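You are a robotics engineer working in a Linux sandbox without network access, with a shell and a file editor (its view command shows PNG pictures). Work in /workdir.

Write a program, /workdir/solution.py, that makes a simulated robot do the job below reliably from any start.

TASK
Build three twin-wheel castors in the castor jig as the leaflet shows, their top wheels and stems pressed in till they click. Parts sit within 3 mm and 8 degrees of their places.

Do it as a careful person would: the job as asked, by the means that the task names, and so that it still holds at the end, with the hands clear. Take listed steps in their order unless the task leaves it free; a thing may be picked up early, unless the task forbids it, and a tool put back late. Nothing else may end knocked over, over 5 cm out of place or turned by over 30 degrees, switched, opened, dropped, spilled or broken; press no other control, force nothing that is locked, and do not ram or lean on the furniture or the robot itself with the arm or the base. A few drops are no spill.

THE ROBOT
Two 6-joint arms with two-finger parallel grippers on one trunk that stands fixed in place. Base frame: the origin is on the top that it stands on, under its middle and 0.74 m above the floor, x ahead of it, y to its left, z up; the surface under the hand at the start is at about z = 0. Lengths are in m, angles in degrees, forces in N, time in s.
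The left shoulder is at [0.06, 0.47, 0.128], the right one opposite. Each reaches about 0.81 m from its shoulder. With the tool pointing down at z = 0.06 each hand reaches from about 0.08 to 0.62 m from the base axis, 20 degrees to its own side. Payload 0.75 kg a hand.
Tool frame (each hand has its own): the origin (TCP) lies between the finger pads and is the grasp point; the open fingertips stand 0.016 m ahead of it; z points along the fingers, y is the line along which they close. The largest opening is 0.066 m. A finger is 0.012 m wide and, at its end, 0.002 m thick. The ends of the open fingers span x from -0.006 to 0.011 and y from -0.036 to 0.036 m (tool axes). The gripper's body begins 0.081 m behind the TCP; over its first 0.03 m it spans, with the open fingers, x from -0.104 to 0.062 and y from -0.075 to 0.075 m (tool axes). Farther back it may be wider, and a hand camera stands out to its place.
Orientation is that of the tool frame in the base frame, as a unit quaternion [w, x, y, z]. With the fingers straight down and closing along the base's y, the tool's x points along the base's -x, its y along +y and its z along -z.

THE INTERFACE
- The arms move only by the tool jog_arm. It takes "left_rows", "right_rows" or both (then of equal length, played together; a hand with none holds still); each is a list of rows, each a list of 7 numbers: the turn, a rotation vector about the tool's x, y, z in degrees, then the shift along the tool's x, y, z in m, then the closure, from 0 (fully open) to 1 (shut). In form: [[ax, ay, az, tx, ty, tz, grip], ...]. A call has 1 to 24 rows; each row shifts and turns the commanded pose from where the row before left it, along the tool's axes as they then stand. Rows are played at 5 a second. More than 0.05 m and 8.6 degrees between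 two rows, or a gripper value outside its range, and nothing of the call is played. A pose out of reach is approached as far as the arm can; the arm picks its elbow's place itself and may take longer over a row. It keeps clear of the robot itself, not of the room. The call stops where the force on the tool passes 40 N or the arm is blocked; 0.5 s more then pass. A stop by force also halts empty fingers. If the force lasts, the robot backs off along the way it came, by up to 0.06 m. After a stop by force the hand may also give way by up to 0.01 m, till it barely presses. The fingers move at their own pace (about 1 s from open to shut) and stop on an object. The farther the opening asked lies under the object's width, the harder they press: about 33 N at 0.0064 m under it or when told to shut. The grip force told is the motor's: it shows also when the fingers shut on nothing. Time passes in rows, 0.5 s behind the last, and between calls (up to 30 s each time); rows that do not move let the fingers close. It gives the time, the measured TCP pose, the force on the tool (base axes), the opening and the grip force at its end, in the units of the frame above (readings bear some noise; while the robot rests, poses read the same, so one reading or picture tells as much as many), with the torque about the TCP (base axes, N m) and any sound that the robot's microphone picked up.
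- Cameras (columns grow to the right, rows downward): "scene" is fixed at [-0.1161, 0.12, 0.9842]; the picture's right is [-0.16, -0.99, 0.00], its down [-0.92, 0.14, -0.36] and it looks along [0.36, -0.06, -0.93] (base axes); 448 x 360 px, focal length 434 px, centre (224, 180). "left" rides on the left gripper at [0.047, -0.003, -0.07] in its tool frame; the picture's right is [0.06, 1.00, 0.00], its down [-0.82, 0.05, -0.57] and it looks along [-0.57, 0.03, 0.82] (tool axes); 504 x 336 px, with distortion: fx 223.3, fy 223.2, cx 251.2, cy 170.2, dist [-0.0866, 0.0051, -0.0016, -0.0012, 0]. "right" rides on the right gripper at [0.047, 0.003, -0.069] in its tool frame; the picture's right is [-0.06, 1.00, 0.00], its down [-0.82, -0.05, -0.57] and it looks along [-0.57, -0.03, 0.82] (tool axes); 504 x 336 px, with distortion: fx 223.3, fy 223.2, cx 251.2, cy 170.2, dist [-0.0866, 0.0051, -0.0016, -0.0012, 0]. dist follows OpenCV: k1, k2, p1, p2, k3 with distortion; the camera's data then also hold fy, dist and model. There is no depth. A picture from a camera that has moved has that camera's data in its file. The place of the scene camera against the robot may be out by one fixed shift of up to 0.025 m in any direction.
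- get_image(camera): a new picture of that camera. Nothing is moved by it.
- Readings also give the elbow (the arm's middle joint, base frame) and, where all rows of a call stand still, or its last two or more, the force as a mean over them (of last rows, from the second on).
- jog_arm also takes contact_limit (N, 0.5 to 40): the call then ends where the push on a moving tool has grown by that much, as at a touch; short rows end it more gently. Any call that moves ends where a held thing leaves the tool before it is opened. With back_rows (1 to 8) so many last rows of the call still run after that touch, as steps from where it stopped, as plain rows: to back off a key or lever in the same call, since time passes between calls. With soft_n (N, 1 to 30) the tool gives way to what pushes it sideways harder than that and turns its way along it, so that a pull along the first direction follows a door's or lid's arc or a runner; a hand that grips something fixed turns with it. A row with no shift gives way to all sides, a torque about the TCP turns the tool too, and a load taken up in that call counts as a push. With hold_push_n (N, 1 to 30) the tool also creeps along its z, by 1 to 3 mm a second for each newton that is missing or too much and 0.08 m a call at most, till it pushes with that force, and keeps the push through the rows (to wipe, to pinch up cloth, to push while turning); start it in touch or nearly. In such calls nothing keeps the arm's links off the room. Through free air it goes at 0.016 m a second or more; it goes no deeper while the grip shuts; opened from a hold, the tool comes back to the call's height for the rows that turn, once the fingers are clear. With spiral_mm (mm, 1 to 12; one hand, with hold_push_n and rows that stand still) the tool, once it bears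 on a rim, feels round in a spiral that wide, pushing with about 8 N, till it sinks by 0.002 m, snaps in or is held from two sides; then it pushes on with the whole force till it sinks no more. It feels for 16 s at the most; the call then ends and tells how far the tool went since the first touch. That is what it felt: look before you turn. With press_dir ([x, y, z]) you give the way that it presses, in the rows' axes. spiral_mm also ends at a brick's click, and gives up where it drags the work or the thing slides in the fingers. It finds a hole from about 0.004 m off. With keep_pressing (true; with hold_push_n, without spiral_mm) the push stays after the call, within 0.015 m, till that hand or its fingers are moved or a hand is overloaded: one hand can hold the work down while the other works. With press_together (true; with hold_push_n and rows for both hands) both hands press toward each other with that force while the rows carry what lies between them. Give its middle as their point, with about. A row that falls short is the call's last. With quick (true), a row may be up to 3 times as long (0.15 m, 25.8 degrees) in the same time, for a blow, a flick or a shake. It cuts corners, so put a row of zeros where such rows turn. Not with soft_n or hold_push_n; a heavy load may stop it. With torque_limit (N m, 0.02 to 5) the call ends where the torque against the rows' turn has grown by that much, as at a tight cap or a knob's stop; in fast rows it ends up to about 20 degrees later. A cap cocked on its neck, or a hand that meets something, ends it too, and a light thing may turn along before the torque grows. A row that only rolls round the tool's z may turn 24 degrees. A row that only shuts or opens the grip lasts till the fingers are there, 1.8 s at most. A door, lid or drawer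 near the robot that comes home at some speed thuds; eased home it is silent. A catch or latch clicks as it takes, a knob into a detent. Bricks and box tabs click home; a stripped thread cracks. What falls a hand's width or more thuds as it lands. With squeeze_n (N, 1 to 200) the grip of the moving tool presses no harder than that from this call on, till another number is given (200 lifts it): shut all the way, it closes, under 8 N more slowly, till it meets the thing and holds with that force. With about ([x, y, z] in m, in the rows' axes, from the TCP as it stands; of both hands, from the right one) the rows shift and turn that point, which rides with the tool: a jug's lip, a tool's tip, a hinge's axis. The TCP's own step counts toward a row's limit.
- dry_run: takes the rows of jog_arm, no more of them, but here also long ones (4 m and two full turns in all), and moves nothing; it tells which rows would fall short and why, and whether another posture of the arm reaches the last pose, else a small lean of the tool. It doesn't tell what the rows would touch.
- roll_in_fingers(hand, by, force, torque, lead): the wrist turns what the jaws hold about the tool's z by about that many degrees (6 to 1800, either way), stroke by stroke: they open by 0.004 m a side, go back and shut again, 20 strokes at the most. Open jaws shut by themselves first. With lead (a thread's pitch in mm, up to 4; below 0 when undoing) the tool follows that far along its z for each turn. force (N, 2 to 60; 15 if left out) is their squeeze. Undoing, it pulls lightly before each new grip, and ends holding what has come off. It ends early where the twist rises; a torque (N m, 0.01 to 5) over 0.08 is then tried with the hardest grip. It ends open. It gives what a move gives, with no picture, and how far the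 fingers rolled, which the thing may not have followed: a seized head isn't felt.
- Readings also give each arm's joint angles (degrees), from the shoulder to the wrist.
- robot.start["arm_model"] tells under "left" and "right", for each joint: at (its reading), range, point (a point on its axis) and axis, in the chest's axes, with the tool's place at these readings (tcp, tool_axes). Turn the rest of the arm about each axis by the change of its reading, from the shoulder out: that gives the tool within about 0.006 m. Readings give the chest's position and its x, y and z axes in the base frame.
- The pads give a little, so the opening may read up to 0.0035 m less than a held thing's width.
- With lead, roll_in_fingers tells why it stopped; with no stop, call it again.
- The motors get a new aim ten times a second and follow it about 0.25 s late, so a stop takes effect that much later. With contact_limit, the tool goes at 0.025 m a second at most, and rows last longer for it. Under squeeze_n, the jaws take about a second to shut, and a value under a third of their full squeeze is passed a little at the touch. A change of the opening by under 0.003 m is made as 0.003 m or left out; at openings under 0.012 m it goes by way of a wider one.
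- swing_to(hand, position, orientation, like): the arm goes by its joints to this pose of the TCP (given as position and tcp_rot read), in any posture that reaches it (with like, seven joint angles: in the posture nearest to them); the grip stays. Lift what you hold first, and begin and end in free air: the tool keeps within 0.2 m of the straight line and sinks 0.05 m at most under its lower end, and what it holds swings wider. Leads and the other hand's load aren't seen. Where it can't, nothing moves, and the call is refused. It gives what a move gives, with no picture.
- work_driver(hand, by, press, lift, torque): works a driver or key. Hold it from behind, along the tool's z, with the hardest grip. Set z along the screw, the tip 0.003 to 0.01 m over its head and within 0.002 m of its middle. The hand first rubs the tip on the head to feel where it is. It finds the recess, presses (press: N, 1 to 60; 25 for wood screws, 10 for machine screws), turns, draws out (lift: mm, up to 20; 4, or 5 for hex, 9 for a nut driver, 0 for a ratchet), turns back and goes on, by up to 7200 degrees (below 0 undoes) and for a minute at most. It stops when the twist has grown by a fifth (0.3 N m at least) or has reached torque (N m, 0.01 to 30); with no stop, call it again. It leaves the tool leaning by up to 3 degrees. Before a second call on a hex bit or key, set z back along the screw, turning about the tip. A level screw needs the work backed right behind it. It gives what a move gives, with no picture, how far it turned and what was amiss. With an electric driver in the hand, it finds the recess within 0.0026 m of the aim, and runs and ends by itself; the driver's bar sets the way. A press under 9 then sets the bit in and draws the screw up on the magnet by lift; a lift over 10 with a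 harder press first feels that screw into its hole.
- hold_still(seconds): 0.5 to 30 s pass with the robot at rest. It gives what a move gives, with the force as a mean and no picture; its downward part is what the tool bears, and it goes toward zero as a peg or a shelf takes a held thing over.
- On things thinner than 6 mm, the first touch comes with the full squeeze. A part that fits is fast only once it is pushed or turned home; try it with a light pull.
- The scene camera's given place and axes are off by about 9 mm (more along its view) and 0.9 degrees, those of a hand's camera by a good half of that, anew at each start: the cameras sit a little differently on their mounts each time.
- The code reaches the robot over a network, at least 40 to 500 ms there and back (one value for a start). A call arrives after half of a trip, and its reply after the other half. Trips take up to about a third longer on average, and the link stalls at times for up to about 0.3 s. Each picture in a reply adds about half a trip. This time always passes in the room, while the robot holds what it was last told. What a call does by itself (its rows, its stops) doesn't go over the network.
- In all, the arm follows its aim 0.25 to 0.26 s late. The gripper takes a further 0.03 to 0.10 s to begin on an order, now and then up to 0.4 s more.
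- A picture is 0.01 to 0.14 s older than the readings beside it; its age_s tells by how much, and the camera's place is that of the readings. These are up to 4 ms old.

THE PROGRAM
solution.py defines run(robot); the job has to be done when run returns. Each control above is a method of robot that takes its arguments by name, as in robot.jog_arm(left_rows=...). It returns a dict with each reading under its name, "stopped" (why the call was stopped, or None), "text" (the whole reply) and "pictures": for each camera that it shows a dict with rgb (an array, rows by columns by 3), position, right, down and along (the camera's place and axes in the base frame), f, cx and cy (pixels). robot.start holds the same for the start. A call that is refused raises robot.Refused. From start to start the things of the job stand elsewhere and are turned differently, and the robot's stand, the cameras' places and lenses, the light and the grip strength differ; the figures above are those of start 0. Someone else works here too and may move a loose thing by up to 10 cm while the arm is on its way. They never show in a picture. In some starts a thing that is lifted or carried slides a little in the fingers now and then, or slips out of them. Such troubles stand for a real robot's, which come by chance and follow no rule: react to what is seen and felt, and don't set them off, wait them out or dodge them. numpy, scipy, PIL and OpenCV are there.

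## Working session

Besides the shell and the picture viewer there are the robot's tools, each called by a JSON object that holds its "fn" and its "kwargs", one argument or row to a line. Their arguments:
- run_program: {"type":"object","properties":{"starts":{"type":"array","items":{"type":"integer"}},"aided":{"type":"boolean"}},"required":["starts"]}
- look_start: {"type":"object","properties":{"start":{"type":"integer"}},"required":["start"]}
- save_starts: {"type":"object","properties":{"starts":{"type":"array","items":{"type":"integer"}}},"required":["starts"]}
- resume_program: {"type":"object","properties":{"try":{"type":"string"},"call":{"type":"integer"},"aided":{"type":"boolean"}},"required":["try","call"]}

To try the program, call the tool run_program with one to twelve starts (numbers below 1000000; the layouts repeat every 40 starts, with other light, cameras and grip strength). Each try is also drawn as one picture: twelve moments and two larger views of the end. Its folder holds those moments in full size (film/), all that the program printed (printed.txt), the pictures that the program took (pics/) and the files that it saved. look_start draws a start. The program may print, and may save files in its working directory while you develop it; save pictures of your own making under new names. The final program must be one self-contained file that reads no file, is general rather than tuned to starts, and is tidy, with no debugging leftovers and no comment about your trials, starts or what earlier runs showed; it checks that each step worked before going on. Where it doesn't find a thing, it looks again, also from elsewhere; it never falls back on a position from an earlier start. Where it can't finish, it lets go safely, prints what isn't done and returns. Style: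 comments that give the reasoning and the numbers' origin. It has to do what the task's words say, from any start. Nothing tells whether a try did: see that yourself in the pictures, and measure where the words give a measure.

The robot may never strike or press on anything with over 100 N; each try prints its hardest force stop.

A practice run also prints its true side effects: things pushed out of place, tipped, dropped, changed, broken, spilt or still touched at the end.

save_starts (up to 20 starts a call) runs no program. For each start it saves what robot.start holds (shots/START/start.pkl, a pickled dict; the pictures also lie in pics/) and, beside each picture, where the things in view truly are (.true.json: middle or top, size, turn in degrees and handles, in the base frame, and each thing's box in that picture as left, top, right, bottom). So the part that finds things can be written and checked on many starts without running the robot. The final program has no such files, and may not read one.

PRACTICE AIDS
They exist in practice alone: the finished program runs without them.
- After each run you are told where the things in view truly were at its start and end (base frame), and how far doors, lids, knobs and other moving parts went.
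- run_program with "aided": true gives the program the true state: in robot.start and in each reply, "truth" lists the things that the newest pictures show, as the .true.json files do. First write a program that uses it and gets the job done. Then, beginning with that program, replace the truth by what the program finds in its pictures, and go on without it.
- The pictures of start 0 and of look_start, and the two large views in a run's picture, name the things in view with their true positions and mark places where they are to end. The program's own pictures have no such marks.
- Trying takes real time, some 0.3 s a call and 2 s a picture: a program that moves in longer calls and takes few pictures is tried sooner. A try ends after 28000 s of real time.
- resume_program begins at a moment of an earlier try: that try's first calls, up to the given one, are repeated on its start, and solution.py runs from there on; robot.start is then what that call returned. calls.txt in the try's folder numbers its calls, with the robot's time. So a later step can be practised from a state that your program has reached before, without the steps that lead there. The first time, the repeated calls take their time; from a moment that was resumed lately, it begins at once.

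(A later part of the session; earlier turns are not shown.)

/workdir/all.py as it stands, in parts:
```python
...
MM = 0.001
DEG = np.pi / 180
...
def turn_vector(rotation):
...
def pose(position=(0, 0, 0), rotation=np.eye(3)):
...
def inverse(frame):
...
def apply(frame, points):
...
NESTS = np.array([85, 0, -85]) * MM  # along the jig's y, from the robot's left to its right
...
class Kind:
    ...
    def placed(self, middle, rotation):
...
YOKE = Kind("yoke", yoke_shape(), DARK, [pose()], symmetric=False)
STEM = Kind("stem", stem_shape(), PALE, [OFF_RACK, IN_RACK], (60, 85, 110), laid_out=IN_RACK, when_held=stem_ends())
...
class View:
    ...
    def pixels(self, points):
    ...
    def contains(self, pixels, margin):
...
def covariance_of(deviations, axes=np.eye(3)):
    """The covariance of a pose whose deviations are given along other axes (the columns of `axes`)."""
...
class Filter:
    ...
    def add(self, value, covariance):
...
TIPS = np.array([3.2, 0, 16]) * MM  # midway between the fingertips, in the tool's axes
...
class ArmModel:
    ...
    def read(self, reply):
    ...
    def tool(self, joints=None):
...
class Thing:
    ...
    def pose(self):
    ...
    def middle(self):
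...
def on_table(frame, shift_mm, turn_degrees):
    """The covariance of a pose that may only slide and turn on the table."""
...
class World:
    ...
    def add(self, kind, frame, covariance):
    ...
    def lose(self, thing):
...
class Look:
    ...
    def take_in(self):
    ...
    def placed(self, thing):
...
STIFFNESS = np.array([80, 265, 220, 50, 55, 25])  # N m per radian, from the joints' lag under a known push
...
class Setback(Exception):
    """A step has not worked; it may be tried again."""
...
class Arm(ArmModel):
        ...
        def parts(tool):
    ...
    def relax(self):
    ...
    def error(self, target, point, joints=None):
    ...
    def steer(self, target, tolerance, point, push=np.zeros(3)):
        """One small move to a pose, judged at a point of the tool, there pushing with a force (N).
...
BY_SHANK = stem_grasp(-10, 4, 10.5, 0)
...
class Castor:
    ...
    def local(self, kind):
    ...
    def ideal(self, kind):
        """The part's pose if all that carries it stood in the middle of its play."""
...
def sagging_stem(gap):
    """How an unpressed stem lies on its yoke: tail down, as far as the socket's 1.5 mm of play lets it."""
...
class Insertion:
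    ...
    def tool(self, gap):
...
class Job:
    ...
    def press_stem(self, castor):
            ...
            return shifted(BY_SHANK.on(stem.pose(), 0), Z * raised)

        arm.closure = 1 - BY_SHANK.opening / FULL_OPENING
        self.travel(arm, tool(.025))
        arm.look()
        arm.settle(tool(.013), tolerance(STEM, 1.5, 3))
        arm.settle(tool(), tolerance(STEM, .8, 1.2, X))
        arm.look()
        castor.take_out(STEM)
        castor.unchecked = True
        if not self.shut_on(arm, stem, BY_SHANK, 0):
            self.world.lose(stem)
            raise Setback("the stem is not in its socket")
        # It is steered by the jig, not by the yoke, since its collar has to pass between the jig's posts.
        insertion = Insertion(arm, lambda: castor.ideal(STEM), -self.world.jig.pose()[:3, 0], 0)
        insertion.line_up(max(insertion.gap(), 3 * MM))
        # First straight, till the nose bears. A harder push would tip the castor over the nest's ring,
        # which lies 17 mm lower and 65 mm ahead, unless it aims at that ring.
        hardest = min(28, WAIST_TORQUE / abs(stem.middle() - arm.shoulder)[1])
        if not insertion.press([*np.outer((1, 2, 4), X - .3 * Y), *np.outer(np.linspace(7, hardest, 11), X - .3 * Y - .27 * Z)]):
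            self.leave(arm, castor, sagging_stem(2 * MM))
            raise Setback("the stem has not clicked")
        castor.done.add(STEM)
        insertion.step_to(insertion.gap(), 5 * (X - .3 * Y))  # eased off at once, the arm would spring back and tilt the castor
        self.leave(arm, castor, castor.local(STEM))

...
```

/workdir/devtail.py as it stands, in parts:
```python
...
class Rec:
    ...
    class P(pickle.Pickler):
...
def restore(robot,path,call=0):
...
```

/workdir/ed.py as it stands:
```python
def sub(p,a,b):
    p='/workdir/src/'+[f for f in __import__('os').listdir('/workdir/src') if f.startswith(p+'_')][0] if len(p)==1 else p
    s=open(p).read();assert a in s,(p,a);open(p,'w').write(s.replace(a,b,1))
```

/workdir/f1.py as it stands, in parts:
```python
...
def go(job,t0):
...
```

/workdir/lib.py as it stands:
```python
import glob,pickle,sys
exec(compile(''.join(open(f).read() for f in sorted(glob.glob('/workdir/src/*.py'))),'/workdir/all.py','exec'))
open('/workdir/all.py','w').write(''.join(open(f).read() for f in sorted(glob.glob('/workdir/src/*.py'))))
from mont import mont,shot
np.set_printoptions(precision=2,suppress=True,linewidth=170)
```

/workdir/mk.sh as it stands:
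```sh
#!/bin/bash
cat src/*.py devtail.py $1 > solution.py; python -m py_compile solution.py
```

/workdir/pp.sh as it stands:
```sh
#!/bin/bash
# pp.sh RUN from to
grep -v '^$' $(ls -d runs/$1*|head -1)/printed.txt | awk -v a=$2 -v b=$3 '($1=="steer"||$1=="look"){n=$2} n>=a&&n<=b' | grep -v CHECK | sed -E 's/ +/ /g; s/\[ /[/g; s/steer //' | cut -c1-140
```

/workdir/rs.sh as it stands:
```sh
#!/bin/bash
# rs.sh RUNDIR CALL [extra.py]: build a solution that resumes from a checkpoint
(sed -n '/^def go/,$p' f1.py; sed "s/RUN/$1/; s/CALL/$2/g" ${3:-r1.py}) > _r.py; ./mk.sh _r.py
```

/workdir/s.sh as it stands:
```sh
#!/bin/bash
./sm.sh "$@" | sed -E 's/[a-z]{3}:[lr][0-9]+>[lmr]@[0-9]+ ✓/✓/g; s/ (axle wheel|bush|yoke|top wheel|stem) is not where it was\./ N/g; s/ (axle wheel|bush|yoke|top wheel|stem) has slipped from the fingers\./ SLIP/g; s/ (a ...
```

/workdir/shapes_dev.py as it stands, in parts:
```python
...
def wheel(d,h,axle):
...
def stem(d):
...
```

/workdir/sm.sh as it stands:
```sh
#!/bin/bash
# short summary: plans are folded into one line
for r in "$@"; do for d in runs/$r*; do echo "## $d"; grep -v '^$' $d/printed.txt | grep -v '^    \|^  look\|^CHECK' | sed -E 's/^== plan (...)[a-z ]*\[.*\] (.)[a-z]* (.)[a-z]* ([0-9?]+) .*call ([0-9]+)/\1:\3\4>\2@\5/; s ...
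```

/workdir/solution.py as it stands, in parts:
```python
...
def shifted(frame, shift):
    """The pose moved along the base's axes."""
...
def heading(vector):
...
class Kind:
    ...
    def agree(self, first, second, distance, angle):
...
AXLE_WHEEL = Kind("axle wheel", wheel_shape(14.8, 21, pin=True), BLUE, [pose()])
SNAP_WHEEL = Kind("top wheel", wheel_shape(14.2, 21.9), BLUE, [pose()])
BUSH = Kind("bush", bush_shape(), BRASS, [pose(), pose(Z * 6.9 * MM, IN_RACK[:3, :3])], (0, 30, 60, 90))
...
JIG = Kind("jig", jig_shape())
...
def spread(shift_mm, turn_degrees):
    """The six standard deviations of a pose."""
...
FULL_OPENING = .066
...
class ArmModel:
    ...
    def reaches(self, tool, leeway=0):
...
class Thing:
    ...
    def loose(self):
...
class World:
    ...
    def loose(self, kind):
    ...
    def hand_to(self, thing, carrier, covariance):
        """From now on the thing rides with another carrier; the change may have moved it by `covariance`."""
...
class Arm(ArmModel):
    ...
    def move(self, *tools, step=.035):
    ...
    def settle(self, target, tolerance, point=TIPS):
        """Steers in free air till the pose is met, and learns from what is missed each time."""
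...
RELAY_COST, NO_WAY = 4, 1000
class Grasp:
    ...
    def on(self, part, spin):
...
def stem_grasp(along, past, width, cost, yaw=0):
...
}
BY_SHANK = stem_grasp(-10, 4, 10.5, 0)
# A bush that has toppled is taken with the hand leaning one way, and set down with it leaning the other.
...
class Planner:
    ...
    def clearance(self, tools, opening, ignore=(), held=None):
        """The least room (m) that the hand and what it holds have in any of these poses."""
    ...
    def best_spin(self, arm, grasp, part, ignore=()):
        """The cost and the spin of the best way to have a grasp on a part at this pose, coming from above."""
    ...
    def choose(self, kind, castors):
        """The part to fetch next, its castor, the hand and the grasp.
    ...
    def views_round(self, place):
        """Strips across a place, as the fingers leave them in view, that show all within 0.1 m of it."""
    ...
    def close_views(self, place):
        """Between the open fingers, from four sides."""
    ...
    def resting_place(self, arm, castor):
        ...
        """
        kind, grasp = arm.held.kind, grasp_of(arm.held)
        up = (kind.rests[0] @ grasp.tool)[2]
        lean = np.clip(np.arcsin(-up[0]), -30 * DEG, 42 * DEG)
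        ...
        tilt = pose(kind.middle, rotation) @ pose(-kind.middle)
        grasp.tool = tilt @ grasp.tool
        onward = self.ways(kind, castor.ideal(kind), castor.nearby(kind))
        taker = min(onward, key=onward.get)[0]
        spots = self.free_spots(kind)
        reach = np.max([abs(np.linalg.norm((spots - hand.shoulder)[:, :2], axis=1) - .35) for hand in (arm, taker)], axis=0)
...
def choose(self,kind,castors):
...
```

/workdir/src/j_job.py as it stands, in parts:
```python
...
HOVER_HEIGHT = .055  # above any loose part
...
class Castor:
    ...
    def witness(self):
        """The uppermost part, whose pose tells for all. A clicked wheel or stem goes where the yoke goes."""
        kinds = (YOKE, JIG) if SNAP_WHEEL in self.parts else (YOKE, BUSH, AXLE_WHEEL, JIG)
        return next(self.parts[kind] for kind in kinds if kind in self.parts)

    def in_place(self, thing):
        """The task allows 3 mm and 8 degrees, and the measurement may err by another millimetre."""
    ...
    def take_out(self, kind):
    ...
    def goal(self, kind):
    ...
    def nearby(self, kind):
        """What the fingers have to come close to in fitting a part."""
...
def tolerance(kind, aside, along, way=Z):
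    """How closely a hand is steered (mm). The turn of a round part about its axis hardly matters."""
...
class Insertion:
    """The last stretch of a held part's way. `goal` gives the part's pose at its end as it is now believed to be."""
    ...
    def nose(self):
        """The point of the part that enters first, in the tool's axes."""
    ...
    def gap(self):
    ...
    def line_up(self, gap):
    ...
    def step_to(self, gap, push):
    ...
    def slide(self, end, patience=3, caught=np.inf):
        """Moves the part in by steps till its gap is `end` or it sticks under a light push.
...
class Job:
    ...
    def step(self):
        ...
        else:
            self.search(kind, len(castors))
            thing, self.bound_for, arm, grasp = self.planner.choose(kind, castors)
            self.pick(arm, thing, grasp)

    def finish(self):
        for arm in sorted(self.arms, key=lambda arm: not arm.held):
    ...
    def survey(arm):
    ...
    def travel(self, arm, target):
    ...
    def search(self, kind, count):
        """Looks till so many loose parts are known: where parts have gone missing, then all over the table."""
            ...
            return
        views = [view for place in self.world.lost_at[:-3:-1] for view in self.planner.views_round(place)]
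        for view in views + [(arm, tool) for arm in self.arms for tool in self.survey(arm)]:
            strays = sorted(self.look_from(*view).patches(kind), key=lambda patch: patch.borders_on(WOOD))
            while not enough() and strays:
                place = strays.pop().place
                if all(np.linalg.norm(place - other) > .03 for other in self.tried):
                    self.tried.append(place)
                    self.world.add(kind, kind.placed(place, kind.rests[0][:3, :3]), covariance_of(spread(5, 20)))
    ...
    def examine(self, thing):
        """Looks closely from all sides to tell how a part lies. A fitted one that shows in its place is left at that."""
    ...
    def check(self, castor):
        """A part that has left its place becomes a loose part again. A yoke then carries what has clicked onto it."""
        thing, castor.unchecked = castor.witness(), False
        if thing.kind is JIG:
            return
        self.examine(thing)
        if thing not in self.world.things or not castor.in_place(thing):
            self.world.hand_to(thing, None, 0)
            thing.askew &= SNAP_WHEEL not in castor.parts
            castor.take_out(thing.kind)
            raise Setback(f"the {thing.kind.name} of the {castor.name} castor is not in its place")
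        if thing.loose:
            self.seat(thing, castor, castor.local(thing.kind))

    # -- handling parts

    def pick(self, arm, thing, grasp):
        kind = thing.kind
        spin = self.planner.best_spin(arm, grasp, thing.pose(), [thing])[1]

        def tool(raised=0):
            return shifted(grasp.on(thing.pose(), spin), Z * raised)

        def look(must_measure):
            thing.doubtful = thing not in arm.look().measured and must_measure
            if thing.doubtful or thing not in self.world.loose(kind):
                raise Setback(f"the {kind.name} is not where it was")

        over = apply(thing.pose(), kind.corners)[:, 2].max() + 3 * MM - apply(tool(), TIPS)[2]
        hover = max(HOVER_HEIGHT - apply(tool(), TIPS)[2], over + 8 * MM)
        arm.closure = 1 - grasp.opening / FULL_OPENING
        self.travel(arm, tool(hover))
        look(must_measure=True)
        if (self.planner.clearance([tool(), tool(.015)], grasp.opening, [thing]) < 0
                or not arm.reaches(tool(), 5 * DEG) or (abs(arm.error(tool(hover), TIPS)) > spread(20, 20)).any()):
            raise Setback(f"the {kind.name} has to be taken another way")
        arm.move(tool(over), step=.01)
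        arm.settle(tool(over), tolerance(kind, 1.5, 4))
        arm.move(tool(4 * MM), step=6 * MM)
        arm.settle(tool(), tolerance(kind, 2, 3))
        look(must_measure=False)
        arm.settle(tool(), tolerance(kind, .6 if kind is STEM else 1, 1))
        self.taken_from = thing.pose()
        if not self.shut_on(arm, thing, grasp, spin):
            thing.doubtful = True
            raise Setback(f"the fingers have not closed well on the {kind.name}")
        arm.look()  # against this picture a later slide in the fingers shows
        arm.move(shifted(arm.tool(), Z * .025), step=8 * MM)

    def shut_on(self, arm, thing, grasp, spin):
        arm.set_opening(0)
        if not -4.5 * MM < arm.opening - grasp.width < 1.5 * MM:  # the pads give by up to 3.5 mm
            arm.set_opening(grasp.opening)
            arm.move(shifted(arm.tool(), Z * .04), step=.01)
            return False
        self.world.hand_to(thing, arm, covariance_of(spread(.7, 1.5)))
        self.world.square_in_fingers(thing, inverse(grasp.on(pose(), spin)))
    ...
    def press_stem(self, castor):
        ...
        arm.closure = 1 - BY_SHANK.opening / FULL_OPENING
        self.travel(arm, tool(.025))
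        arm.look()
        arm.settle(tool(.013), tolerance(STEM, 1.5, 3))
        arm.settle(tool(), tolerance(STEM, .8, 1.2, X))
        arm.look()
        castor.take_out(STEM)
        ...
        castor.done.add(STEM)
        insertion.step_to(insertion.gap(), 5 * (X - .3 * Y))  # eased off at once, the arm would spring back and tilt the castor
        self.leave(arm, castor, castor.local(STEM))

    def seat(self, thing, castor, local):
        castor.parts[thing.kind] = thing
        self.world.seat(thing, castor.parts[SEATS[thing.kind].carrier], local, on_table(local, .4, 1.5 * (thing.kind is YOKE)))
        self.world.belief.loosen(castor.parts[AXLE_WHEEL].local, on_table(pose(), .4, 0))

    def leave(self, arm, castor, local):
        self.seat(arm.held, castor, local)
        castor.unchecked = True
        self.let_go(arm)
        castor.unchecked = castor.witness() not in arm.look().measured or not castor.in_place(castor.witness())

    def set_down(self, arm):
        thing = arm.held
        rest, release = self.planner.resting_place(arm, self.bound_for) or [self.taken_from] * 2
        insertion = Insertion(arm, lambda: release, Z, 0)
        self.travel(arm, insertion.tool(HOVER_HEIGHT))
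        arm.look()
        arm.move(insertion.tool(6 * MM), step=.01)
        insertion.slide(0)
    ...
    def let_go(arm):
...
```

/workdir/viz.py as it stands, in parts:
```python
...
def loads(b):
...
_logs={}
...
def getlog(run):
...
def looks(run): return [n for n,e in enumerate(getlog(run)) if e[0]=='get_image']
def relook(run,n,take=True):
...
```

```bash
cd /workdir && cat > eb.py <<'E'
from viz import *
from viz import _logs
R=[]
for d in [d for r in sys.argv[1:] for d in sorted(glob.glob(f'runs/{r}*'))]:
    log=getlog(d);T=log[-1][2].get('truth') or log[-2][2].get('truth')
    if not T or not os.path.exists(d+'/ck_end.bin'): continue
    job=loads(open(d+'/ck_end.bin','rb').read())
    st=[t['centre'] for t in log[0][2]['truth'] if 'stem' in t['name']];jx=round((st[0][0]+.068)/.005)*.005;jy=round((max(s[1] for s in st)+.215)/.05)*.05
    for c in job.castors:
        if STEM not in c.done or YOKE not in c.parts: continue
        row=[]
        for K,k,o in ((YOKE,'yoke',(-12.4,0,35)),(STEM,'stem',(-40.4,18,34))):
            cc=[(np.array(t['centre'])/MM-o-[jx/MM,(jy+c.offset)/MM,0],t['yaw']+90,t['tilt']-90) for t in T if k in t['name']]
            if not cc: break
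            e,a,tl=min(cc,key=lambda e:np.linalg.norm(e[0]));P=c.parts[K].pose();I=c.ideal(K)
            if np.linalg.norm(e)>12: break
            row+=[*e[:2],a,*((apply(P,K.middle)-apply(I,K.middle))[:2]/MM),turn_vector(P[:3,:3]@I[:3,:3].T)[2]/DEG]
        if len(row)==12:
            R.append(row)
            if np.hypot(*row[6:8])>1.9 or np.hypot(*row[9:11])>1.9: print(d[5:],c.name,np.round(row,1))
    _logs.clear()
R=np.array(R);print(len(R))
for i in (0,6): e=R[:,i+3:i+6]-R[:,i:i+3];print(e.mean(0),e.std(0))
E
python eb.py 027 028
```

```text
027_start2 middle [ 0.4 -1.  -1.   0.5 -0.4 -0.1  1.4  0.   0.   2.7 -0.4 -0. ]
027_start28 left [ 0.4  0.   0.   1.  -0.  -0.8  0.4  0.  -1.   2.7  0.3 -0.8]
027_start28 middle [ 0.4 -1.   1.   0.9 -0.5  0.1  0.4 -1.   1.   2.4 -0.5 -0. ]
027_start28 right [ 0.4  0.  -1.  -0.   0.3 -3.5  1.4  1.  -2.   1.1  2.  -3.5]
027_start30 left [ 1.4  0.  -1.  -2.1  0.4 -2.5  1.4  0.   0.  -1.2  1.6 -2.5]
027_start30 middle [-0.6  0.   0.  -0.4  0.8 -0.9 -0.6  0.   0.   1.5  1.2 -0.7]
027_start31 middle [ 0.4 -1.   0.   1.  -0.6 -0.1  0.4  0.   1.   2.5 -0.7 -3.2]
027_start36 middle [ 0.4  0.   0.   0.4 -0.1 -0.5  0.4 -0.   1.   4.1  0.1 -1. ]
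027_start39 left [-1.6  1.   0.  -1.7  1.1 -1.8 -1.6  1.   0.  -1.3  2.  -1.8]
028_start44 left [ 1.4 -1.   0.   1.7 -0.5 -0.2  1.4 -1.   0.   2.6 -0.4 -0.2]
028_start44 middle [ 0.4 -1.   0.   1.  -0.3 -0.   0.4 -0.   1.   2.4 -0.3 -0.4]
028_start47 left [ 0.4 -1.   0.   0.3 -0.9 -0.6  0.4 -1.   1.   2.2 -0.6 -0.7]
028_start47 middle [ 0.4 -1.   1.   1.1 -0.9  1.2  0.4 -1.   1.   2.3 -1.5  0.8]
028_start47 right [ 0.4  1.  -2.   0.4  1.2 -2.2  1.4  2.  -2.   1.5  2.2 -2.2]
028_start48 middle [ 0.4  0.   0.   0.8 -0.2 -0.2  0.4  0.   0.   2.3 -0.1 -0.4]
028_start48 right [ 0.4  0.  -1.   0.1  0.7 -2.2  1.4  1.  -1.   0.8  1.8 -2.2]
028_start54 middle [ 0.4 -2.   1.   0.1 -1.1 -0.2  0.4 -2.   1.  -0.2 -1.  -0.2]
028_start58 left [ 0.4  0.  -1.   0.1  0.6 -3.   1.4  1.  -2.   1.   2.1 -3. ]
028_start58 middle [ 1.4  0.   0.   1.5  0.1  0.5  1.4  0.   0.   2.8 -0.1  0.3]
028_start58 right [ 0.4  0.  -2.   0.5  0.5 -2.4  1.4  1.  -1.   1.4  1.6 -2.4]
028_start71 left [ 0.4  0.   0.  -2.2  0.2 -1.8  0.4  0.  -1.  -1.7  1.1 -1.8]
028_start71 middle [ 0.4 -1.   0.  -0.9 -0.7  0.8  0.4 -1.   0.  -2.3 -1.1  0.8]
028_start72 right [ 0.4  0.  -1.   2.5 -0.1 -0.9  1.4  0.  -1.   2.9  0.4 -0.9]
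028_start73 left [ 0.4 -1.   1.   0.6 -0.6  0.3  0.4 -1.   1.   1.9 -0.7  0.2]
028_start73 right [ 1.4  0.  -1.   0.1  0.7 -3.3  1.4  1.  -1.   1.2  2.3 -3.3]
028_start74 middle [ 1.4  0.   0.   0.9 -0.1 -0.7  1.4  0.   0.   2.5  0.2 -0.9]
028_start74 right [ 0.4  1.  -2.   0.8  0.9 -1.8  1.4  2.  -1.   1.2  1.8 -1.8]
028_start78 left [ 0.4 -1.   0.   1.1 -1.3  1.2  0.4 -1.   0.   0.4 -1.9  1.2]
028_start78 right [ 1.4  0.  -3.   0.5  0.5 -3.5  2.4  2.  -3.   1.7  2.2 -3.5]
57
[-0.16  0.32 -0.45] [0.99 0.34 0.82]
[ 0.38  0.33 -0.59] [1.26 0.53 1.42]
```

```bash
cd /workdir && cat > sg.py <<'E'
from viz import *
from viz import _logs
R=[]
for d in [d for r in sys.argv[1:] for d in sorted(glob.glob(f'runs/{r}*'))]:
    log=getlog(d)
    for n,(name,k,r) in enumerate(log):
        if name!='jog_arm' or log[n-1][0]!='get_image': continue
        s='left' if 'left_rows' in k else 'right'
        if k[s+'_rows'][0][6]<1 or not .021<log[n-2][2][s+'_grip_width']<.024: continue
        lk=relook(d,n-1);a=lk.arm;tip=apply(a.tool(),TIPS);st=min([t for t in lk.world.things if t.kind is STEM],key=lambda t:np.linalg.norm(t.middle()-tip))
        if not st.carrier: continue
        def tr(i,key,p): return min([t for t in log[i][2]['truth'] if key in t['name']],key=lambda t:np.linalg.norm(t['centre']-p))
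        try: t=tr(n-1,'stem',tip);y=tr(n-1,'yoke',tip+[.04,-.018,0]);t2=tr(n,'stem',tip)
        except ValueError: continue
        R.append((round((y['centre'][0]-t['centre'][0])/MM-28),'%s:%d bel gap%.0f z%.1f | z%d t%d tip%.1f -> z%d t%d w%.1f'%(d[7:8]+d[-2:],n,-st.local.value[0,3]/MM-40.5,st.middle()[2]/MM,t['centre'][2]/MM+.1,t['tilt']-90,tip[2]/MM,t2['centre'][2]/MM+.1,t2['tilt']-90,r[s+'_grip_width']/MM)))
    _logs.clear()
from collections import Counter
print(sorted(Counter(r[0] for r in R).items()))
R.sort()
for r in R[:3]+R[20:23]+R[-16:]: print(*r)
E
python sg.py 027 028
```

```text
[(1, 1), (4, 6), (5, 8), (6, 23), (7, 15), (8, 7), (9, 1)]
1 736:517 bel gap2 z33.9 | z34 t2 tip29.0 -> z34 t2 w9.5
4 735:503 bel gap4 z33.8 | z33 t6 tip28.7 -> z33 t6 w9.6
4 739:520 bel gap3 z33.7 | z33 t6 tip29.6 -> z33 t6 w9.5
6 735:446 bel gap7 z33.2 | z33 t7 tip28.7 -> z33 t7 w9.6
6 736:490 bel gap3 z33.7 | z33 t7 tip29.3 -> z33 t7 w9.5
6 737:350 bel gap6 z33.3 | z33 t8 tip28.5 -> z32 t8 w9.5
7 7t2:493 bel gap6 z33.0 | z33 t6 tip27.0 -> z33 t6 w9.5
7 844:530 bel gap4 z33.6 | z33 t6 tip27.9 -> z33 t6 w9.6
7 848:363 bel gap5 z33.3 | z32 t8 tip28.1 -> z32 t8 w9.5
7 858:433 bel gap6 z33.0 | z33 t7 tip27.1 -> z32 t7 w9.6
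7 871:509 bel gap6 z33.2 | z32 t9 tip28.1 -> z32 t9 w9.5
7 872:465 bel gap7 z33.0 | z33 t7 tip27.7 -> z33 t7 w9.6
7 873:469 bel gap7 z33.2 | z32 t8 tip28.1 -> z32 t8 w9.5
7 874:445 bel gap7 z33.4 | z33 t8 tip28.7 -> z33 t7 w9.5
8 728:497 bel gap7 z33.3 | z33 t8 tip28.0 -> z32 t8 w9.4
8 735:593 bel gap7 z32.9 | z32 t9 tip27.3 -> z32 t10 w9.6
8 7t2:383 bel gap7 z32.8 | z32 t8 tip27.7 -> z32 t8 w9.5
8 859:418 bel gap6 z33.3 | z32 t9 tip28.1 -> z32 t10 w9.4
8 859:474 bel gap7 z33.4 | z31 t13 tip28.7 -> z25 t22 w0.0
8 871:460 bel gap6 z33.1 | z33 t7 tip28.4 -> z33 t7 w9.5
8 878:393 bel gap6 z33.4 | z33 t6 tip28.2 -> z33 t6 w9.5
9 848:459 bel gap6 z33.2 | z32 t8 tip28.3 -> z32 t8 w9.5
```

```bash
cd /workdir && ./pp.sh 028_start59 470 484; python viz.py 028_start59 $(grep -h "^  look" runs/028_start59/printed.txt | awk '$2>474{print $2}' | head -3)
```

```text
 470 [0. 1.9 0.9 -1.4 0.2 0.6] 134 push 0 [-1.6, -6.6, 1.9] z 29.0 x 243.4 
 471 [-0.1 -0.1 -1.2 -2. 0.3 0.6] 134 push 0 [-2.7, -6.6, 1.4] z 27.0 x 243.2 
 472 [-0.2 -1.5 0.3 -2.2 0.3 0.6] 134 push 0 [1.4, 4.6, -5.7] z 28.4 x 243.2 
 look 473 right ji le st* to* yo* 
Setback: the stem is not in its socket.
 look 479 left ji le yo* st* yo* 
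chk1
 look 481 left ji le to* to* to* 
 look 484 right ji le to* yo* yo* to* to* yo* 
```

View /workdir/v/a.png

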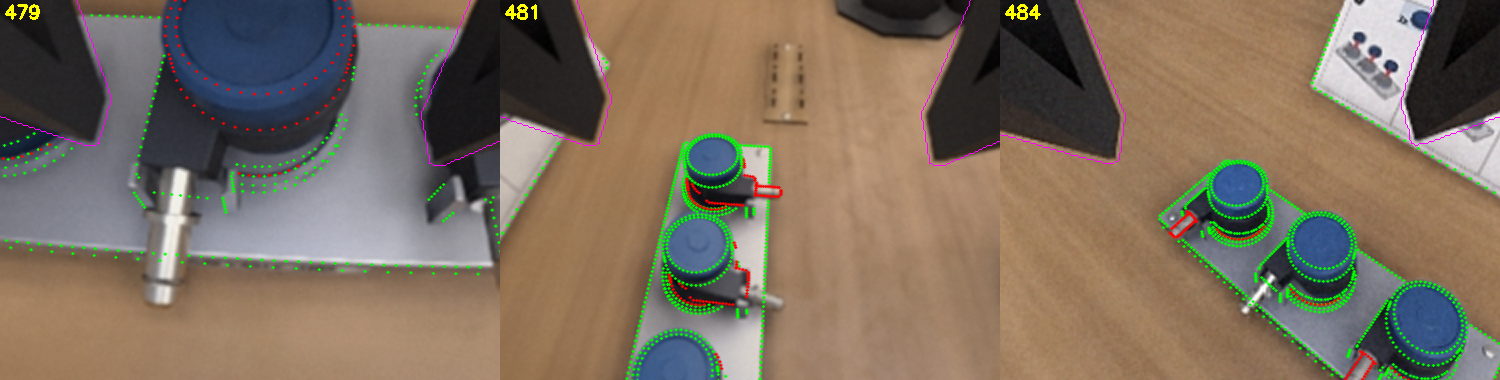

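```bash
cd /workdir && python - <<'E'
from ed import sub
sub('h','''        for _ in range(6):
            if (abs(self.error(target, point)) < tolerance).all():
                break
            before, short = self.joints, self.steer(target, tolerance, point)
            stuck = abs(self.joints - before) < .04 * DEG
            self.trim += np.where(stuck, .7, .3) * np.clip(short, -.5 * DEG, .5 * DEG)
''','''        for _ in range(6):
            if (abs(self.error(target, point)) < tolerance).all():
                break
            before, short = self.joints, self.steer(target, tolerance, point)
            stuck = abs(self.joints - before) < .04 * DEG
            self.trim += np.where(stuck, .7, .3) * np.clip(short, -.5 * DEG, .5 * DEG)
            if self.reply["stopped"] or abs(self.trim * STIFFNESS).max() > BLOCKED_TORQUE:
                self.trim = np.zeros(6)
                self.relax()
                raise Setback(f"the {self.side} hand has met something")
''')
E
cat > tr.py <<'E'
from viz import *
R=[]
for d in sorted(glob.glob('runs/028*'))[:12]:
    if d.endswith('60'): continue
    for f in sorted(glob.glob(d+'/look_*.bin'))[::2]:
        a=loads(open(f,'rb').read());R.append(a.trim/DEG)
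R=np.array(R);print(len(R),np.percentile(abs(R),[50,90,99,100],axis=0),abs(R).max(0)*DEG*STIFFNESS)
E
python tr.py
```

```text
662 [[0.   0.   0.   0.01 0.01 0.  ]
 [0.01 0.06 0.01 0.07 0.09 0.  ]
 [0.08 0.19 0.1  0.16 0.2  0.06]
 [0.13 0.31 0.15 0.26 0.34 0.13]] [0.18 1.44 0.58 0.23 0.32 0.06]
```

```bash
cd /workdir && python - <<'E'
from ed import sub
sub('h','''            if self.reply["stopped"] or abs(self.trim * STIFFNESS).max() > BLOCKED_TORQUE:
                self.trim = np.zeros(6)
                self.relax()
                raise Setback(f"the {self.side} hand has met something")
''','''            if self.reply["stopped"] or abs(self.trim).max() > .8 * DEG:  # twice what friction asks: it has met something
                self.trim = np.zeros(6)
                self.relax()
                break
''')
sub('i','BY_SHANK = stem_grasp(-10, 4, 10.5, 0)','BY_SHANK = stem_grasp(-11.5, 7, 10.5, 0)')
sub('i','''        taker = min(onward, key=onward.get)[0]
''','''        onward = {way: min(cost, NO_WAY) for way, cost in onward.items()}
        taker = min(onward, key=onward.get)[0]
''')
sub('j','''        """The uppermost part, whose pose tells for all. A clicked wheel or stem goes where the yoke goes."""
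        kinds = (YOKE, JIG) if SNAP_WHEEL in self.parts else (YOKE, BUSH, AXLE_WHEEL, JIG)
        return next(self.parts[kind] for kind in kinds if kind in self.parts)
''','''        """The uppermost part, whose pose tells for all."""
        return next(self.parts[kind] for kind in (SNAP_WHEEL, YOKE, BUSH, AXLE_WHEEL, JIG) if kind in self.parts)
''')
sub('j','''        """A part that has left its place becomes a loose part again. A yoke then carries what has clicked onto it."""
        thing, castor.unchecked = castor.witness(), False
        if thing.kind is JIG:
            return
        self.examine(thing)
        if thing not in self.world.things or not castor.in_place(thing):
            self.world.hand_to(thing, None, 0)
            thing.askew &= SNAP_WHEEL not in castor.parts
            castor.take_out(thing.kind)
            raise Setback(f"the {thing.kind.name} of the {castor.name} castor is not in its place")
        if thing.loose:
            self.seat(thing, castor, castor.local(thing.kind))
''','''        """A part that has left its place becomes a loose part again, unless it has clicked onto the others."""
        thing, castor.unchecked = castor.witness(), False
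        if thing.kind is JIG:
            return
        self.examine(thing)
        found = thing in self.world.things
        if found and castor.in_place(thing):
            if thing.loose:
                self.seat(thing, castor, castor.local(thing.kind))
        elif found and thing.kind is SNAP_WHEEL:
            self.straighten(castor)
        else:
            self.world.hand_to(thing, None, 0)
            castor.take_out(thing.kind)
            raise Setback(f"the {thing.kind.name} of the {castor.name} castor is not in its place")
''')
s=open('src/j_job.py').read();a=s.index('    def pick(self');b=s.index('    def shut_on')
s=s[:a]+'''    def pick(self, arm, thing, grasp):
        self.take_hold(arm, thing, grasp, [thing])
        self.taken_from = thing.pose()
        arm.move(shifted(arm.tool(), Z * .025), step=8 * MM)

    def take_hold(self, arm, thing, grasp, ignore):
        kind = thing.kind
        spin = self.planner.best_spin(arm, grasp, thing.pose(), ignore)[1]
        if spin is None:
            raise Setback(f"the {kind.name} is out of reach")

        def tool(raised=0):
            return shifted(grasp.on(thing.pose(), spin), Z * raised)

        def doubt(trouble):
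            thing.doubtful = True
            raise Setback(trouble)

        over = apply(thing.pose(), kind.corners)[:, 2].max() + 3 * MM - apply(tool(), TIPS)[2]
        hover = max(HOVER_HEIGHT - apply(tool(), TIPS)[2], over + 8 * MM)
        arm.closure = 1 - grasp.opening / FULL_OPENING
        self.travel(arm, tool(hover))
        if thing not in arm.look().measured or thing.kind is not kind:
            doubt(f"the {kind.name} is not where it was")
        if (self.planner.clearance([tool(), tool(.015)], grasp.opening, ignore) < 0
                or not arm.reaches(tool(), 5 * DEG) or (abs(arm.error(tool(hover), TIPS)) > spread(20, 20)).any()):
            raise Setback(f"the {kind.name} has to be taken another way")
        arm.move(tool(over), step=.01)
        arm.settle(tool(over), tolerance(kind, 1.5, 4))
        arm.move(tool(4 * MM), step=6 * MM)
        if arm.error(tool(), TIPS)[2] < -11 * MM:
            doubt(f"the fingers have landed on the {kind.name}")
        arm.settle(tool(), tolerance(kind, 2, 3))
        arm.look()
        if thing not in self.world.things or thing.kind is not kind:
            doubt(f"the {kind.name} is not where it was")
        arm.settle(tool(), tolerance(kind, .6 if kind is STEM else 1, 1))
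        if not self.shut_on(arm, thing, grasp, spin):
            doubt(f"the fingers have not closed well on the {kind.name}")
        arm.look()  # against this picture a later slide in the fingers shows

'''+s[b:]
open('src/j_job.py','w').write(s)
sub('j','''        insertion.step_to(insertion.gap(), 5 * (X - .3 * Y))  # eased off at once, the arm would spring back and tilt the castor
        self.leave(arm, castor, castor.local(STEM))
''','''        insertion.step_to(insertion.gap(), 5 * (X - .3 * Y))  # eased off at once, the arm would spring back and tilt the castor
        arm.relax()
        arm.settle(shifted(insertion.tool(insertion.gap()), Z * .5 * MM), spread([2.5, .9, 1.5], [4, 3, 2]), insertion.nose())
        self.leave(arm, castor, castor.local(STEM))

    def straighten(self, castor):
        """A castor that rides on its nest's ring is taken by the top wheel and put down again."""
        wheel, castor.unchecked = castor.parts[SNAP_WHEEL], True
        ways = self.planner.ways(SNAP_WHEEL, wheel.pose(), castor.nearby(SNAP_WHEEL))
        arm, grasp = min(ways, key=ways.get)
        self.take_hold(arm, wheel, grasp, castor.nearby(SNAP_WHEEL))
        spin = heading(wheel.pose()[:3, 0]) - heading(self.world.jig.pose()[:3, 0])
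        insertion = Insertion(arm, lambda: castor.ideal(SNAP_WHEEL), Z, spin)
        try:
            arm.move(insertion.tool(4 * MM), step=3 * MM)
            insertion.line_up(4 * MM)
            insertion.slide(0)
        finally:
            self.seat(wheel, castor, castor.local(SNAP_WHEEL))
            self.let_go(arm)
''')
sub('j','''        else:
            self.search(kind, len(castors))
            thing, self.bound_for, arm, grasp = self.planner.choose(kind, castors)
            self.pick(arm, thing, grasp)
''','''        else:
            self.fetch(kind, castors)
''')
sub('j','''    def pick(self, arm, thing, grasp):
        self.take_hold(arm, thing, grasp, [thing])
''','''    def fetch(self, kind, castors):
        self.search(kind, len(castors))
        for thing, castor in itertools.product(self.world.loose(kind), castors):
            if kind is STEM and kind.agree(thing.pose(), castor.goal(kind), 20 * MM, 30 * DEG):  # it hangs in a socket
                self.world.hand_to(thing, castor.parts[YOKE], 0)
                castor.parts[kind] = thing
                return
        thing, self.bound_for, arm, grasp = self.planner.choose(kind, castors)
        self.take_hold(arm, thing, grasp, [thing])
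''')
sub('j','''        views = [view for place in self.world.lost_at[:-3:-1] for view in self.planner.views_round(place)]
        for view in views + [(arm, tool) for arm in self.arms for tool in self.survey(arm)]:
''','''        views = [view for place in self.world.lost_at[:-3:-1] for view in self.planner.views_round(place)]
        views += [(arm, tool) for arm in self.arms for tool in self.survey(arm)]
        for thing in self.world.things:
            if thing.loose and thing.kind is not kind and thing.kind.colour == kind.colour:  # one wheel may pass for the other
                views += self.planner.close_views(thing.middle())[:2]
        for view in views:
''')
sub('j','''        arm.settle(tool(.013), tolerance(STEM, 1.5, 3))
        arm.settle(tool(), tolerance(STEM, .8, 1.2, X))
''','''        arm.settle(tool(.016), tolerance(STEM, 1.5, 3))
        arm.settle(tool(), tolerance(STEM, .8, 1.2, X))
''')
sub('j','self.travel(arm, tool(.025))','self.travel(arm, tool(.028))')
E
cat r1.py; grep CHECK runs/028_start59/printed.txt | awk '$4>455&&$4<485'; ./rs.sh 028_start59 476; grep -c . solution.py
```

```text
def main(robot):
    job=restore(robot,'/workdir/runs/RUN/ck_CALL.bin',CALL)
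    go(job,time.time())
CHECKPOINT 463 call 463
CHECKPOINT 476 call 476
CHECKPOINT 479 call 479
1773
```

{"fn": "resume_program", "kwargs": {
  "try": "028_start59",
  "call": 476,
  "aided": true
}}

```text
start 59: the program ran to its end; ended at 4829 s after 1421 calls; force stops 0; side effects: none; picture: runs/029_start59/film.png
truly, at the start (base frame, m): axle wheel middle [0.222, 0.071, 0.021], turned 165.0 degrees; brass bush middle [0.288, 0.401, 0.008], turned -116.0 degrees; castor yoke middle [0.36, 0.172, 0.008], turned -83.0 degrees; axle wheel middle [0.212, 0.458, 0.021], turned 88.0 degrees; castor yoke middle [0.278, 0.299, 0.008], turned -96.0 degrees; axle wheel middle [0.274, 0.173, 0.021], turned -118.0 degrees; brass bush middle [0.565, 0.331, 0.008], turned -102.0 degrees; castor yoke middle [0.456, 0.344, 0.008], turned -77.0 degrees; snap wheel middle [0.189, -0.375, 0.008], turned -69.0 degrees; castor stem middle [0.237, -0.215, 0.021], turned -90.0 degrees; snap wheel middle [0.372, 0.03, 0.008], turned 17.0 degrees; castor stem middle [0.237, -0.261, 0.021], turned -90.0 degrees; snap wheel middle [0.391, -0.239, 0.008], turned -180.0 degrees; castor stem middle [0.237, -0.306, 0.021], turned -90.0 degrees; leaflet middle [0.579, -0.07, 0.133], turned -94.0 degrees
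truly, at the end (base frame, m): axle wheel middle [0.306, -0.085, 0.033], turned 147.0 degrees; castor yoke middle [0.293, -0.085, 0.035], turned -91.0 degrees; axle wheel middle [0.306, 0.085, 0.033], turned 29.0 degrees; castor yoke middle [0.293, 0.084, 0.035], turned -90.0 degrees; axle wheel middle [0.217, 0.001, 0.021], turned -173.0 degrees; castor yoke middle [0.21, 0.012, 0.023], turned -149.0 degrees; snap wheel middle [0.217, 0.001, 0.04], turned -93.0 degrees; snap wheel middle [0.306, 0.085, 0.052], turned -26.0 degrees; snap wheel middle [0.306, -0.085, 0.052], turned 163.0 degrees; castor stem middle [0.266, -0.066, 0.034], turned -90.0 degrees
```

```bash
cd /workdir && ./s.sh 029; python end.py 029
```

```text
## runs/029_start59
chk2 EX@20(83/112,z25,e19) NOWAY EX@56(83/112,z25,e20) ste:r5>m@67 stem has shifted in the fingers. T@82 EX@90(none/0,z52,e85) top wheel of the middle castor is not in its place. EX@108(6a/0,z40,e5) top:r0>m@118 T@130 miss29 EX@140(none/90,z23,e78) yoke of the middle castor is not in its place. EX@152(none/90,z23,e25) EX@169(none/91,z35,e199) EX@187(none/91,z35,e141) EX@213(none/91,z35,e45) Setback: no yoke is to be found. EX@239(none/90,z23,e24) EX@248(none/91,z35,e198) EX@266(none/91,z35,e142) EX@291(46a/91,z35,e32) NOWAY EX@311(none/90,z23,e28) EX@323(none/91,z35,e232) EX@336(none/91,z35,e190) EX@354(none/91,z35,e143) EX@370(none/91,z35,e297) EX@390(29a/91,z35,e41) NOWAY EX@405(none/91,z35,e444) EX@413(none/90,z23,e22) EX@422(none/91,z35,e197) EX@440(none/91,z35,e141) EX@465(37a/91,z35,e30) NOWAY EX@484(none/90,z23,e28) EX@498(none/91,z35,e192) EX@516(none/91,z35,e145) EX@532(none/91,
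029_start59 10 axle [-24.0, -300.0, 0.0] 0 0; yoke [-24.6, -300.0, 0.0] -1 1; axle [-24.0, -130.0, 0.0] 0 0; yoke [-24.6, -131.0, 0.0] 0 1; axle [-113.0, -214.0, -12.0] 0 0; yoke [-107.6, -203.0, -12.0] -59 0; snap [-113.0, -214.0, -12.0] 0 0; snap [-24.0, -130.0, 0.0] 0 0; snap [-24.0, -300.0, 0.0] 0 0; stem [-23.6, -299.0, 0.0] 0 1
```

```bash
cd /workdir && python - <<'E'
from ed import sub
sub('j','''        for thing, castor in itertools.product(self.world.loose(kind), castors):
            if kind is STEM and kind.agree(thing.pose(), castor.goal(kind), 20 * MM, 30 * DEG):  # it hangs in a socket
                self.world.hand_to(thing, castor.parts[YOKE], 0)
                castor.parts[kind] = thing
                return
''','')
sub('g','''        return on_table(self.pose(), 3, 8) if self.loose else on_table(self.pose(), 1, 2)
''','''        if self.loose:
            return on_table(self.pose(), 3, 8)
        return covariance_of(spread(1.9, 5)) if self.kind is SNAP_WHEEL else on_table(self.pose(), 1, 2)  # it shows a castor's tilt
''')
E
cat > tw.py <<'E'
from viz import *
from viz import _logs
from multiprocessing import Pool
def one(d):
    log=getlog(d);R=[]
    for n in looks(d):
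        if n<250 and '029' not in d or n>(60 if '029' in d else 650): continue
        lk=relook(d,n,False)
        for t in lk.world.things:
            if t.kind is SNAP_WHEEL and isinstance(t.carrier,Thing) and np.linalg.norm(lk.placed(t)[:3,3])<.15:
                if not lk.measured: lk.take_in()
                T=[x for x in log[n][2]['truth'] if 'snap' in x['name'] and np.linalg.norm(x['centre']-t.middle())<.03]
                if not T or not lk.view.contains(lk.view.pixels(apply(lk.placed(t),t.kind.middle)),0): continue
                P=inverse(lk.world.jig.pose())@t.pose();e=min((apply(P,t.kind.middle)-[0,y,.0505] for y in NESTS),key=np.linalg.norm)/MM
                R.append((int(d[-2:]),n,t in lk.measured,T[0]['tilt'],np.arccos(min(1,P[2,2]))/DEG,*e))
    _logs.clear();return R
R=np.array(sum(Pool(2).map(one,sorted(glob.glob('runs/02[89]*')),1),[]))
ok=R[:,3]<2;print(len(R),R[ok,2].mean(),np.percentile(R[ok,4],[50,90,99,100]),np.percentile(np.linalg.norm(R[ok,5:],axis=1),[50,90,99,100]))
print(R[~ok|(R[:,4]>3)|(np.linalg.norm(R[:,5:],axis=1)>2.5)].round(1))
E
python tw.py
```

```text
283 0.8283582089552238 [0.24 0.51 4.49 5.8 ] [0.84 1.1  1.42 1.58]
[[ 44.  507.    1.    0.    4.5  -1.   -0.    0.5]
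 [ 54.  436.    1.    0.    5.8  -0.8  -0.2   0.7]
 [ 59.  452.    1.    0.    4.5  -1.3  -0.5   0.5]
 [ 59.  479.    1.   10.   16.5  -0.9  -0.4   3. ]
 [ 59.  522.    1.   10.   11.8   0.7   0.3   3.8]
 [ 59.  528.    1.   10.   10.9   1.   -0.5   3.4]
 [ 59.  546.    1.   10.   11.2   0.4   0.    3.9]
 [ 59.  552.    1.   10.   10.7   1.1  -0.5   3.4]
 [ 59.  572.    1.   10.   11.1   0.2  -0.    3.9]
 [ 59.  578.    1.   10.   10.7   0.9  -0.3   3.5]
 [ 59.  602.    1.   10.   10.6   0.7  -0.2   3.6]
 [ 59.  628.    1.   10.   10.7   0.7  -0.2   3.6]
 [ 59.  638.    1.   10.    2.2   0.6  -0.5   3.6]
 [ 59.  644.    1.   10.   10.6   0.7  -0.1   3.7]
 [ 72.  464.    1.    0.    4.8  -0.   -0.4   0.2]
 [ 59.    2.    1.   10.   16.3  -1.2  -0.4   3.8]
 [ 59.    4.    1.   10.   10.2   0.5  -0.8   2.5]
 [ 59.   25.    1.   10.   10.6  -0.1  -0.3   3.5]
 [ 59.   31.    1.   10.   10.8   1.   -0.5   3.5]]
```

```bash
cd /workdir && python - <<'E'
from ed import sub
sub('j','''        castor.take_out(STEM)
        castor.unchecked = True
        if not self.shut_on(arm, stem, BY_SHANK, 0):
            self.world.lose(stem)
            raise Setback("the stem is not in its socket")
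''','''        castor.take_out(STEM)
        castor.unchecked = True
        if not self.shut_on(arm, stem, BY_SHANK, 0):
            if stem.doubtful:
                self.world.lose(stem)
            else:  # it may hang lower than was thought
                stem.doubtful = True
                self.seat(stem, castor, sagging_stem(11 * MM))
            raise Setback("the fingers have missed the stem in its socket")
''')
E
cat > r2.py <<'E'
def main(robot):
    global MOST_STEPS
    MOST_STEPS=7
    job=restore(robot,'/workdir/runs/RUN/ck_CALL.bin',CALL)
    c=job.castors[1];s=job.world.add(STEM,pose(),np.eye(6)*1e-8);job.seat(s,c,sagging_stem(11*MM))
    go(job,time.time())
E
./rs.sh 028_start59 476 r2.py
```

```text
(no output)
```

{"fn": "resume_program", "kwargs": {
  "try": "028_start59",
  "call": 476,
  "aided": true
}}

```text
start 59: the program ran to its end; ended at 868 s after 103 calls; force stops 0; side effects: none; picture: runs/030_start59/film.png
truly, at the start (base frame, m): axle wheel middle [0.222, 0.071, 0.021], turned 165.0 degrees; brass bush middle [0.288, 0.401, 0.008], turned -116.0 degrees; castor yoke middle [0.36, 0.172, 0.008], turned -83.0 degrees; axle wheel middle [0.212, 0.458, 0.021], turned 88.0 degrees; castor yoke middle [0.278, 0.299, 0.008], turned -96.0 degrees; axle wheel middle [0.274, 0.173, 0.021], turned -118.0 degrees; brass bush middle [0.565, 0.331, 0.008], turned -102.0 degrees; castor yoke middle [0.456, 0.344, 0.008], turned -77.0 degrees; snap wheel middle [0.189, -0.375, 0.008], turned -69.0 degrees; castor stem middle [0.237, -0.215, 0.021], turned -90.0 degrees; snap wheel middle [0.372, 0.03, 0.008], turned 17.0 degrees; castor stem middle [0.237, -0.261, 0.021], turned -90.0 degrees; snap wheel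 middle [0.391, -0.239, 0.008], turned -180.0 degrees; castor stem middle [0.237, -0.306, 0.021], turned -90.0 degrees; leaflet middle [0.579, -0.07, 0.133], turned -94.0 degrees
truly, at the end (base frame, m): axle wheel middle [0.306, -0.085, 0.033], turned 147.0 degrees; castor yoke middle [0.293, -0.085, 0.035], turned -91.0 degrees; axle wheel middle [0.306, 0.085, 0.033], turned 29.0 degrees; castor yoke middle [0.293, 0.084, 0.035], turned -90.0 degrees; axle wheel middle [0.305, -0.001, 0.033], turned -119.0 degrees; castor yoke middle [0.293, 0.0, 0.035], turned -93.0 degrees; snap wheel middle [0.305, -0.001, 0.052], turned -39.0 degrees; castor stem middle [0.266, 0.019, 0.034], turned -93.0 degrees; snap wheel middle [0.306, 0.085, 0.052], turned -26.0 degrees; castor stem middle [0.265, 0.102, 0.034], turned -89.0 degrees; snap wheel middle [0.306, -0.085, 0.052], turned 163.0 degrees; castor stem middle [0.266, -0.066, 0.034], turned -90.0 degrees
```

```bash
cd /workdir && ./s.sh 030; ./pp.sh 030 0 60
```

```text
## runs/030_start59
chk1 chk1 stem has not clicked. ✓chk1 chk1 chk1 
 look 2 right ji le to* yo* st* to* to* yo* 
chk1
 look 5 left ji le to* to* yo* 
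 7 [0.2 0.6 1.4 0.3 -0.2 -0.2] 34 push 0 [-0.9, 1.1, -1.1] z 74.4 x 299.8 
 9 [-0.5 0.2 -0.3 0.4 0.4 0. ] 134 push 0 [-3.4, 11.2, -0.3] z 52.3 x 299.1 
 look 10 left ji le to* to* 
 11 [3.7 -1.4 4.3 -1. -0.9 1.6] 01345 push 0 [2.0, -6.9, -3.3] z 55.3 x 301.0 
 12 [0.3 -0.1 1.6 -0.5 0.2 1.8] 134 push 0 [-1.6, 5.4, 1.2] z 52.6 x 297.6 
 13 [0.5 0.1 1. -0.4 0.2 1.8] 134 push 0 [-2.2, 4.7, 2.3] z 52.0 x 297.7 
 14 [0.5 -0.1 0.8 -0.5 0.3 1.8] 134 push 0 [-0.6, 2.9, 2.5] z 51.8 x 297.7 
 look 16 left ji le to* to* held [-0.8 -0.7 0.6 -0. -0.5 -0. ] 49.7
 18 [0.7 -0.6 0. -0.7 0.1 -0. ] 34 push 0 [1.9, -1.2, 0.0] z 47.4 x 300.5 
 19 [1. -0.9 4.3 -0.6 0.2 -0. ] 134 push 0 [-4.6, 9.4, 1.9] z 46.2 x 300.8 
 20 [1. -0.6 4.2 -0.3 0.3 -0. ] 134 push 0 [-4.8, 11.4, 2.3] z 46.1 x 300.8 
 21 [0.1 0.4 2.9 0.1 -0.1 -0. ] 012345 push 2 [3.5, -5.4, 10.7] z 44.8 x 299.9 
 22 [0.2 0.6 2.4 0.2 -0.2 -0. ] 134 push 0 [1.9, -4.2, 9.7] z 44.3 x 300.0 
 look 28 right ji le to* yo* st* to* to* yo* 
chk1
 look 30 right ji le st* to* yo* 
 31 [1. 1.5 5.4 0.2 0.3 0.1] 0134 push 0 [-0.6, -2.6, 3.5] z 43.3 x 241.5 
 32 [-0.6 -0.5 1.6 -0.5 0.8 -0. ] 134 push 0 [-2.8, -7.5, 1.2] z 39.6 x 239.9 
 33 [-0.3 2. 3.7 -0.9 0.4 0.6] 0134 push 0 [1.1, 2.4, 3.8] z 25.6 x 240.2 
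 34 [0.5 0.6 0.2 -1.5 0.2 0.6] 134 push 0 [0.0, -2.9, 2.4] z 22.1 x 241.0 
 look 35 right ji to* yo* st* 
 37 [2.4 3.9 4.9 2.3 -0.9 -0.1] 01345 push 0 [2.8, 9.5, -4.6] z 39.5 x 272.8 
 38 [-0.2 -1.5 0.5 0.5 0. 0.1] 134 push 0 [-3.4, -11.2, 0.7] z 35.1 x 270.2 
 39 [-0.3 -1.2 0.2 0.5 0. 0.1] 34 push 0 [-6.9, -15.5, 2.2] z 34.8 x 270.1 
 40 [-0.1 -0.2 0.1 0.7 -0.1 0.1] 34 push 0 [-4.0, -11.2, 1.8] z 34.7 x 270.3 
 41 [-0.2 0.3 0.4 0.1 0. -0.1] 012345 push 1 [-6.7, -14.7, 0.7] z 35.0 x 271.0 
 42 [3. -0.9 0.4 0.1 0. -0.5] 012345 push 2 [-7.5, -13.6, 1.0] z 35.0 x 275.1 
 43 [3.4 -0.7 0.8 0.3 -0.3 -0.4] 012345 push 4 [-10.1, -12.9, 0.8] z 35.4 x 279.5 
 44 [0.1 0.8 0. -0.1 -0.2 -0. ] 012345 push 8 [-13.8, -12.7, 3.2] z 34.6 x 280.6 
 45 [-0.9 0.8 -0.2 -0.1 -0.2 -0. ] 012345 push 9 [-7.6, 6.0, 8.1] z 34.4 x 280.7 
 46 [-0.8 1. -0.5 -0.1 -0.2 0.1] 012345 push 10 [-9.1, 8.7, 8.8] z 34.1 x 280.9 
 47 [-1.1 1. -0.4 -0.1 -0.2 0.1] 012345 push 12 [-14.9, -2.2, 8.2] z 34.2 x 280.8 
 48 [-0.9 1. -0.4 -0.1 -0.2 0.1] 012345 push 13 [-14.7, 0.6, 9.0] z 34.2 x 280.9 
 49 [0.6 1. -2.3 0.3 -0.4 -0. ] 012345 push 15 [-9.6, 16.9, 11.2] z 32.3 x 282.4 
 50 [-0.6 0.9 -2.4 -0.1 -0.2 -0. ] 012345 push 16 [-21.2, -8.8, 4.5] z 32.2 x 282.8 
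 51 [0.6 0.5 -2.5 -0.1 -0.4 -0.3] 012345 push 18 [-20.9, -2.9, 6.0] z 32.1 x 284.4 
 52 [-2.4 0.2 -2.6 -0.2 -0. 0.1] 012345 push 19 [-1.7, -2.6, 0.5] z 32.0 x 283.1 
 look 56 right ji le yo* st* to* yo* 
Setback: the stem has not clicked.
 look 58 right ji le st* to* yo* st* 
 59 [2.4 5.1 10.6 1.7 -1. -0.6] 01234 push 0 [-0.4, 3.0, 3.6] z 52.6 x 251.9 
 60 [-0.2 0.5 4.4 -0. -0.4 -0.5] 0134 push 0 [0.3, 1.2, 2.7] z 46.3 x 249.2 
```

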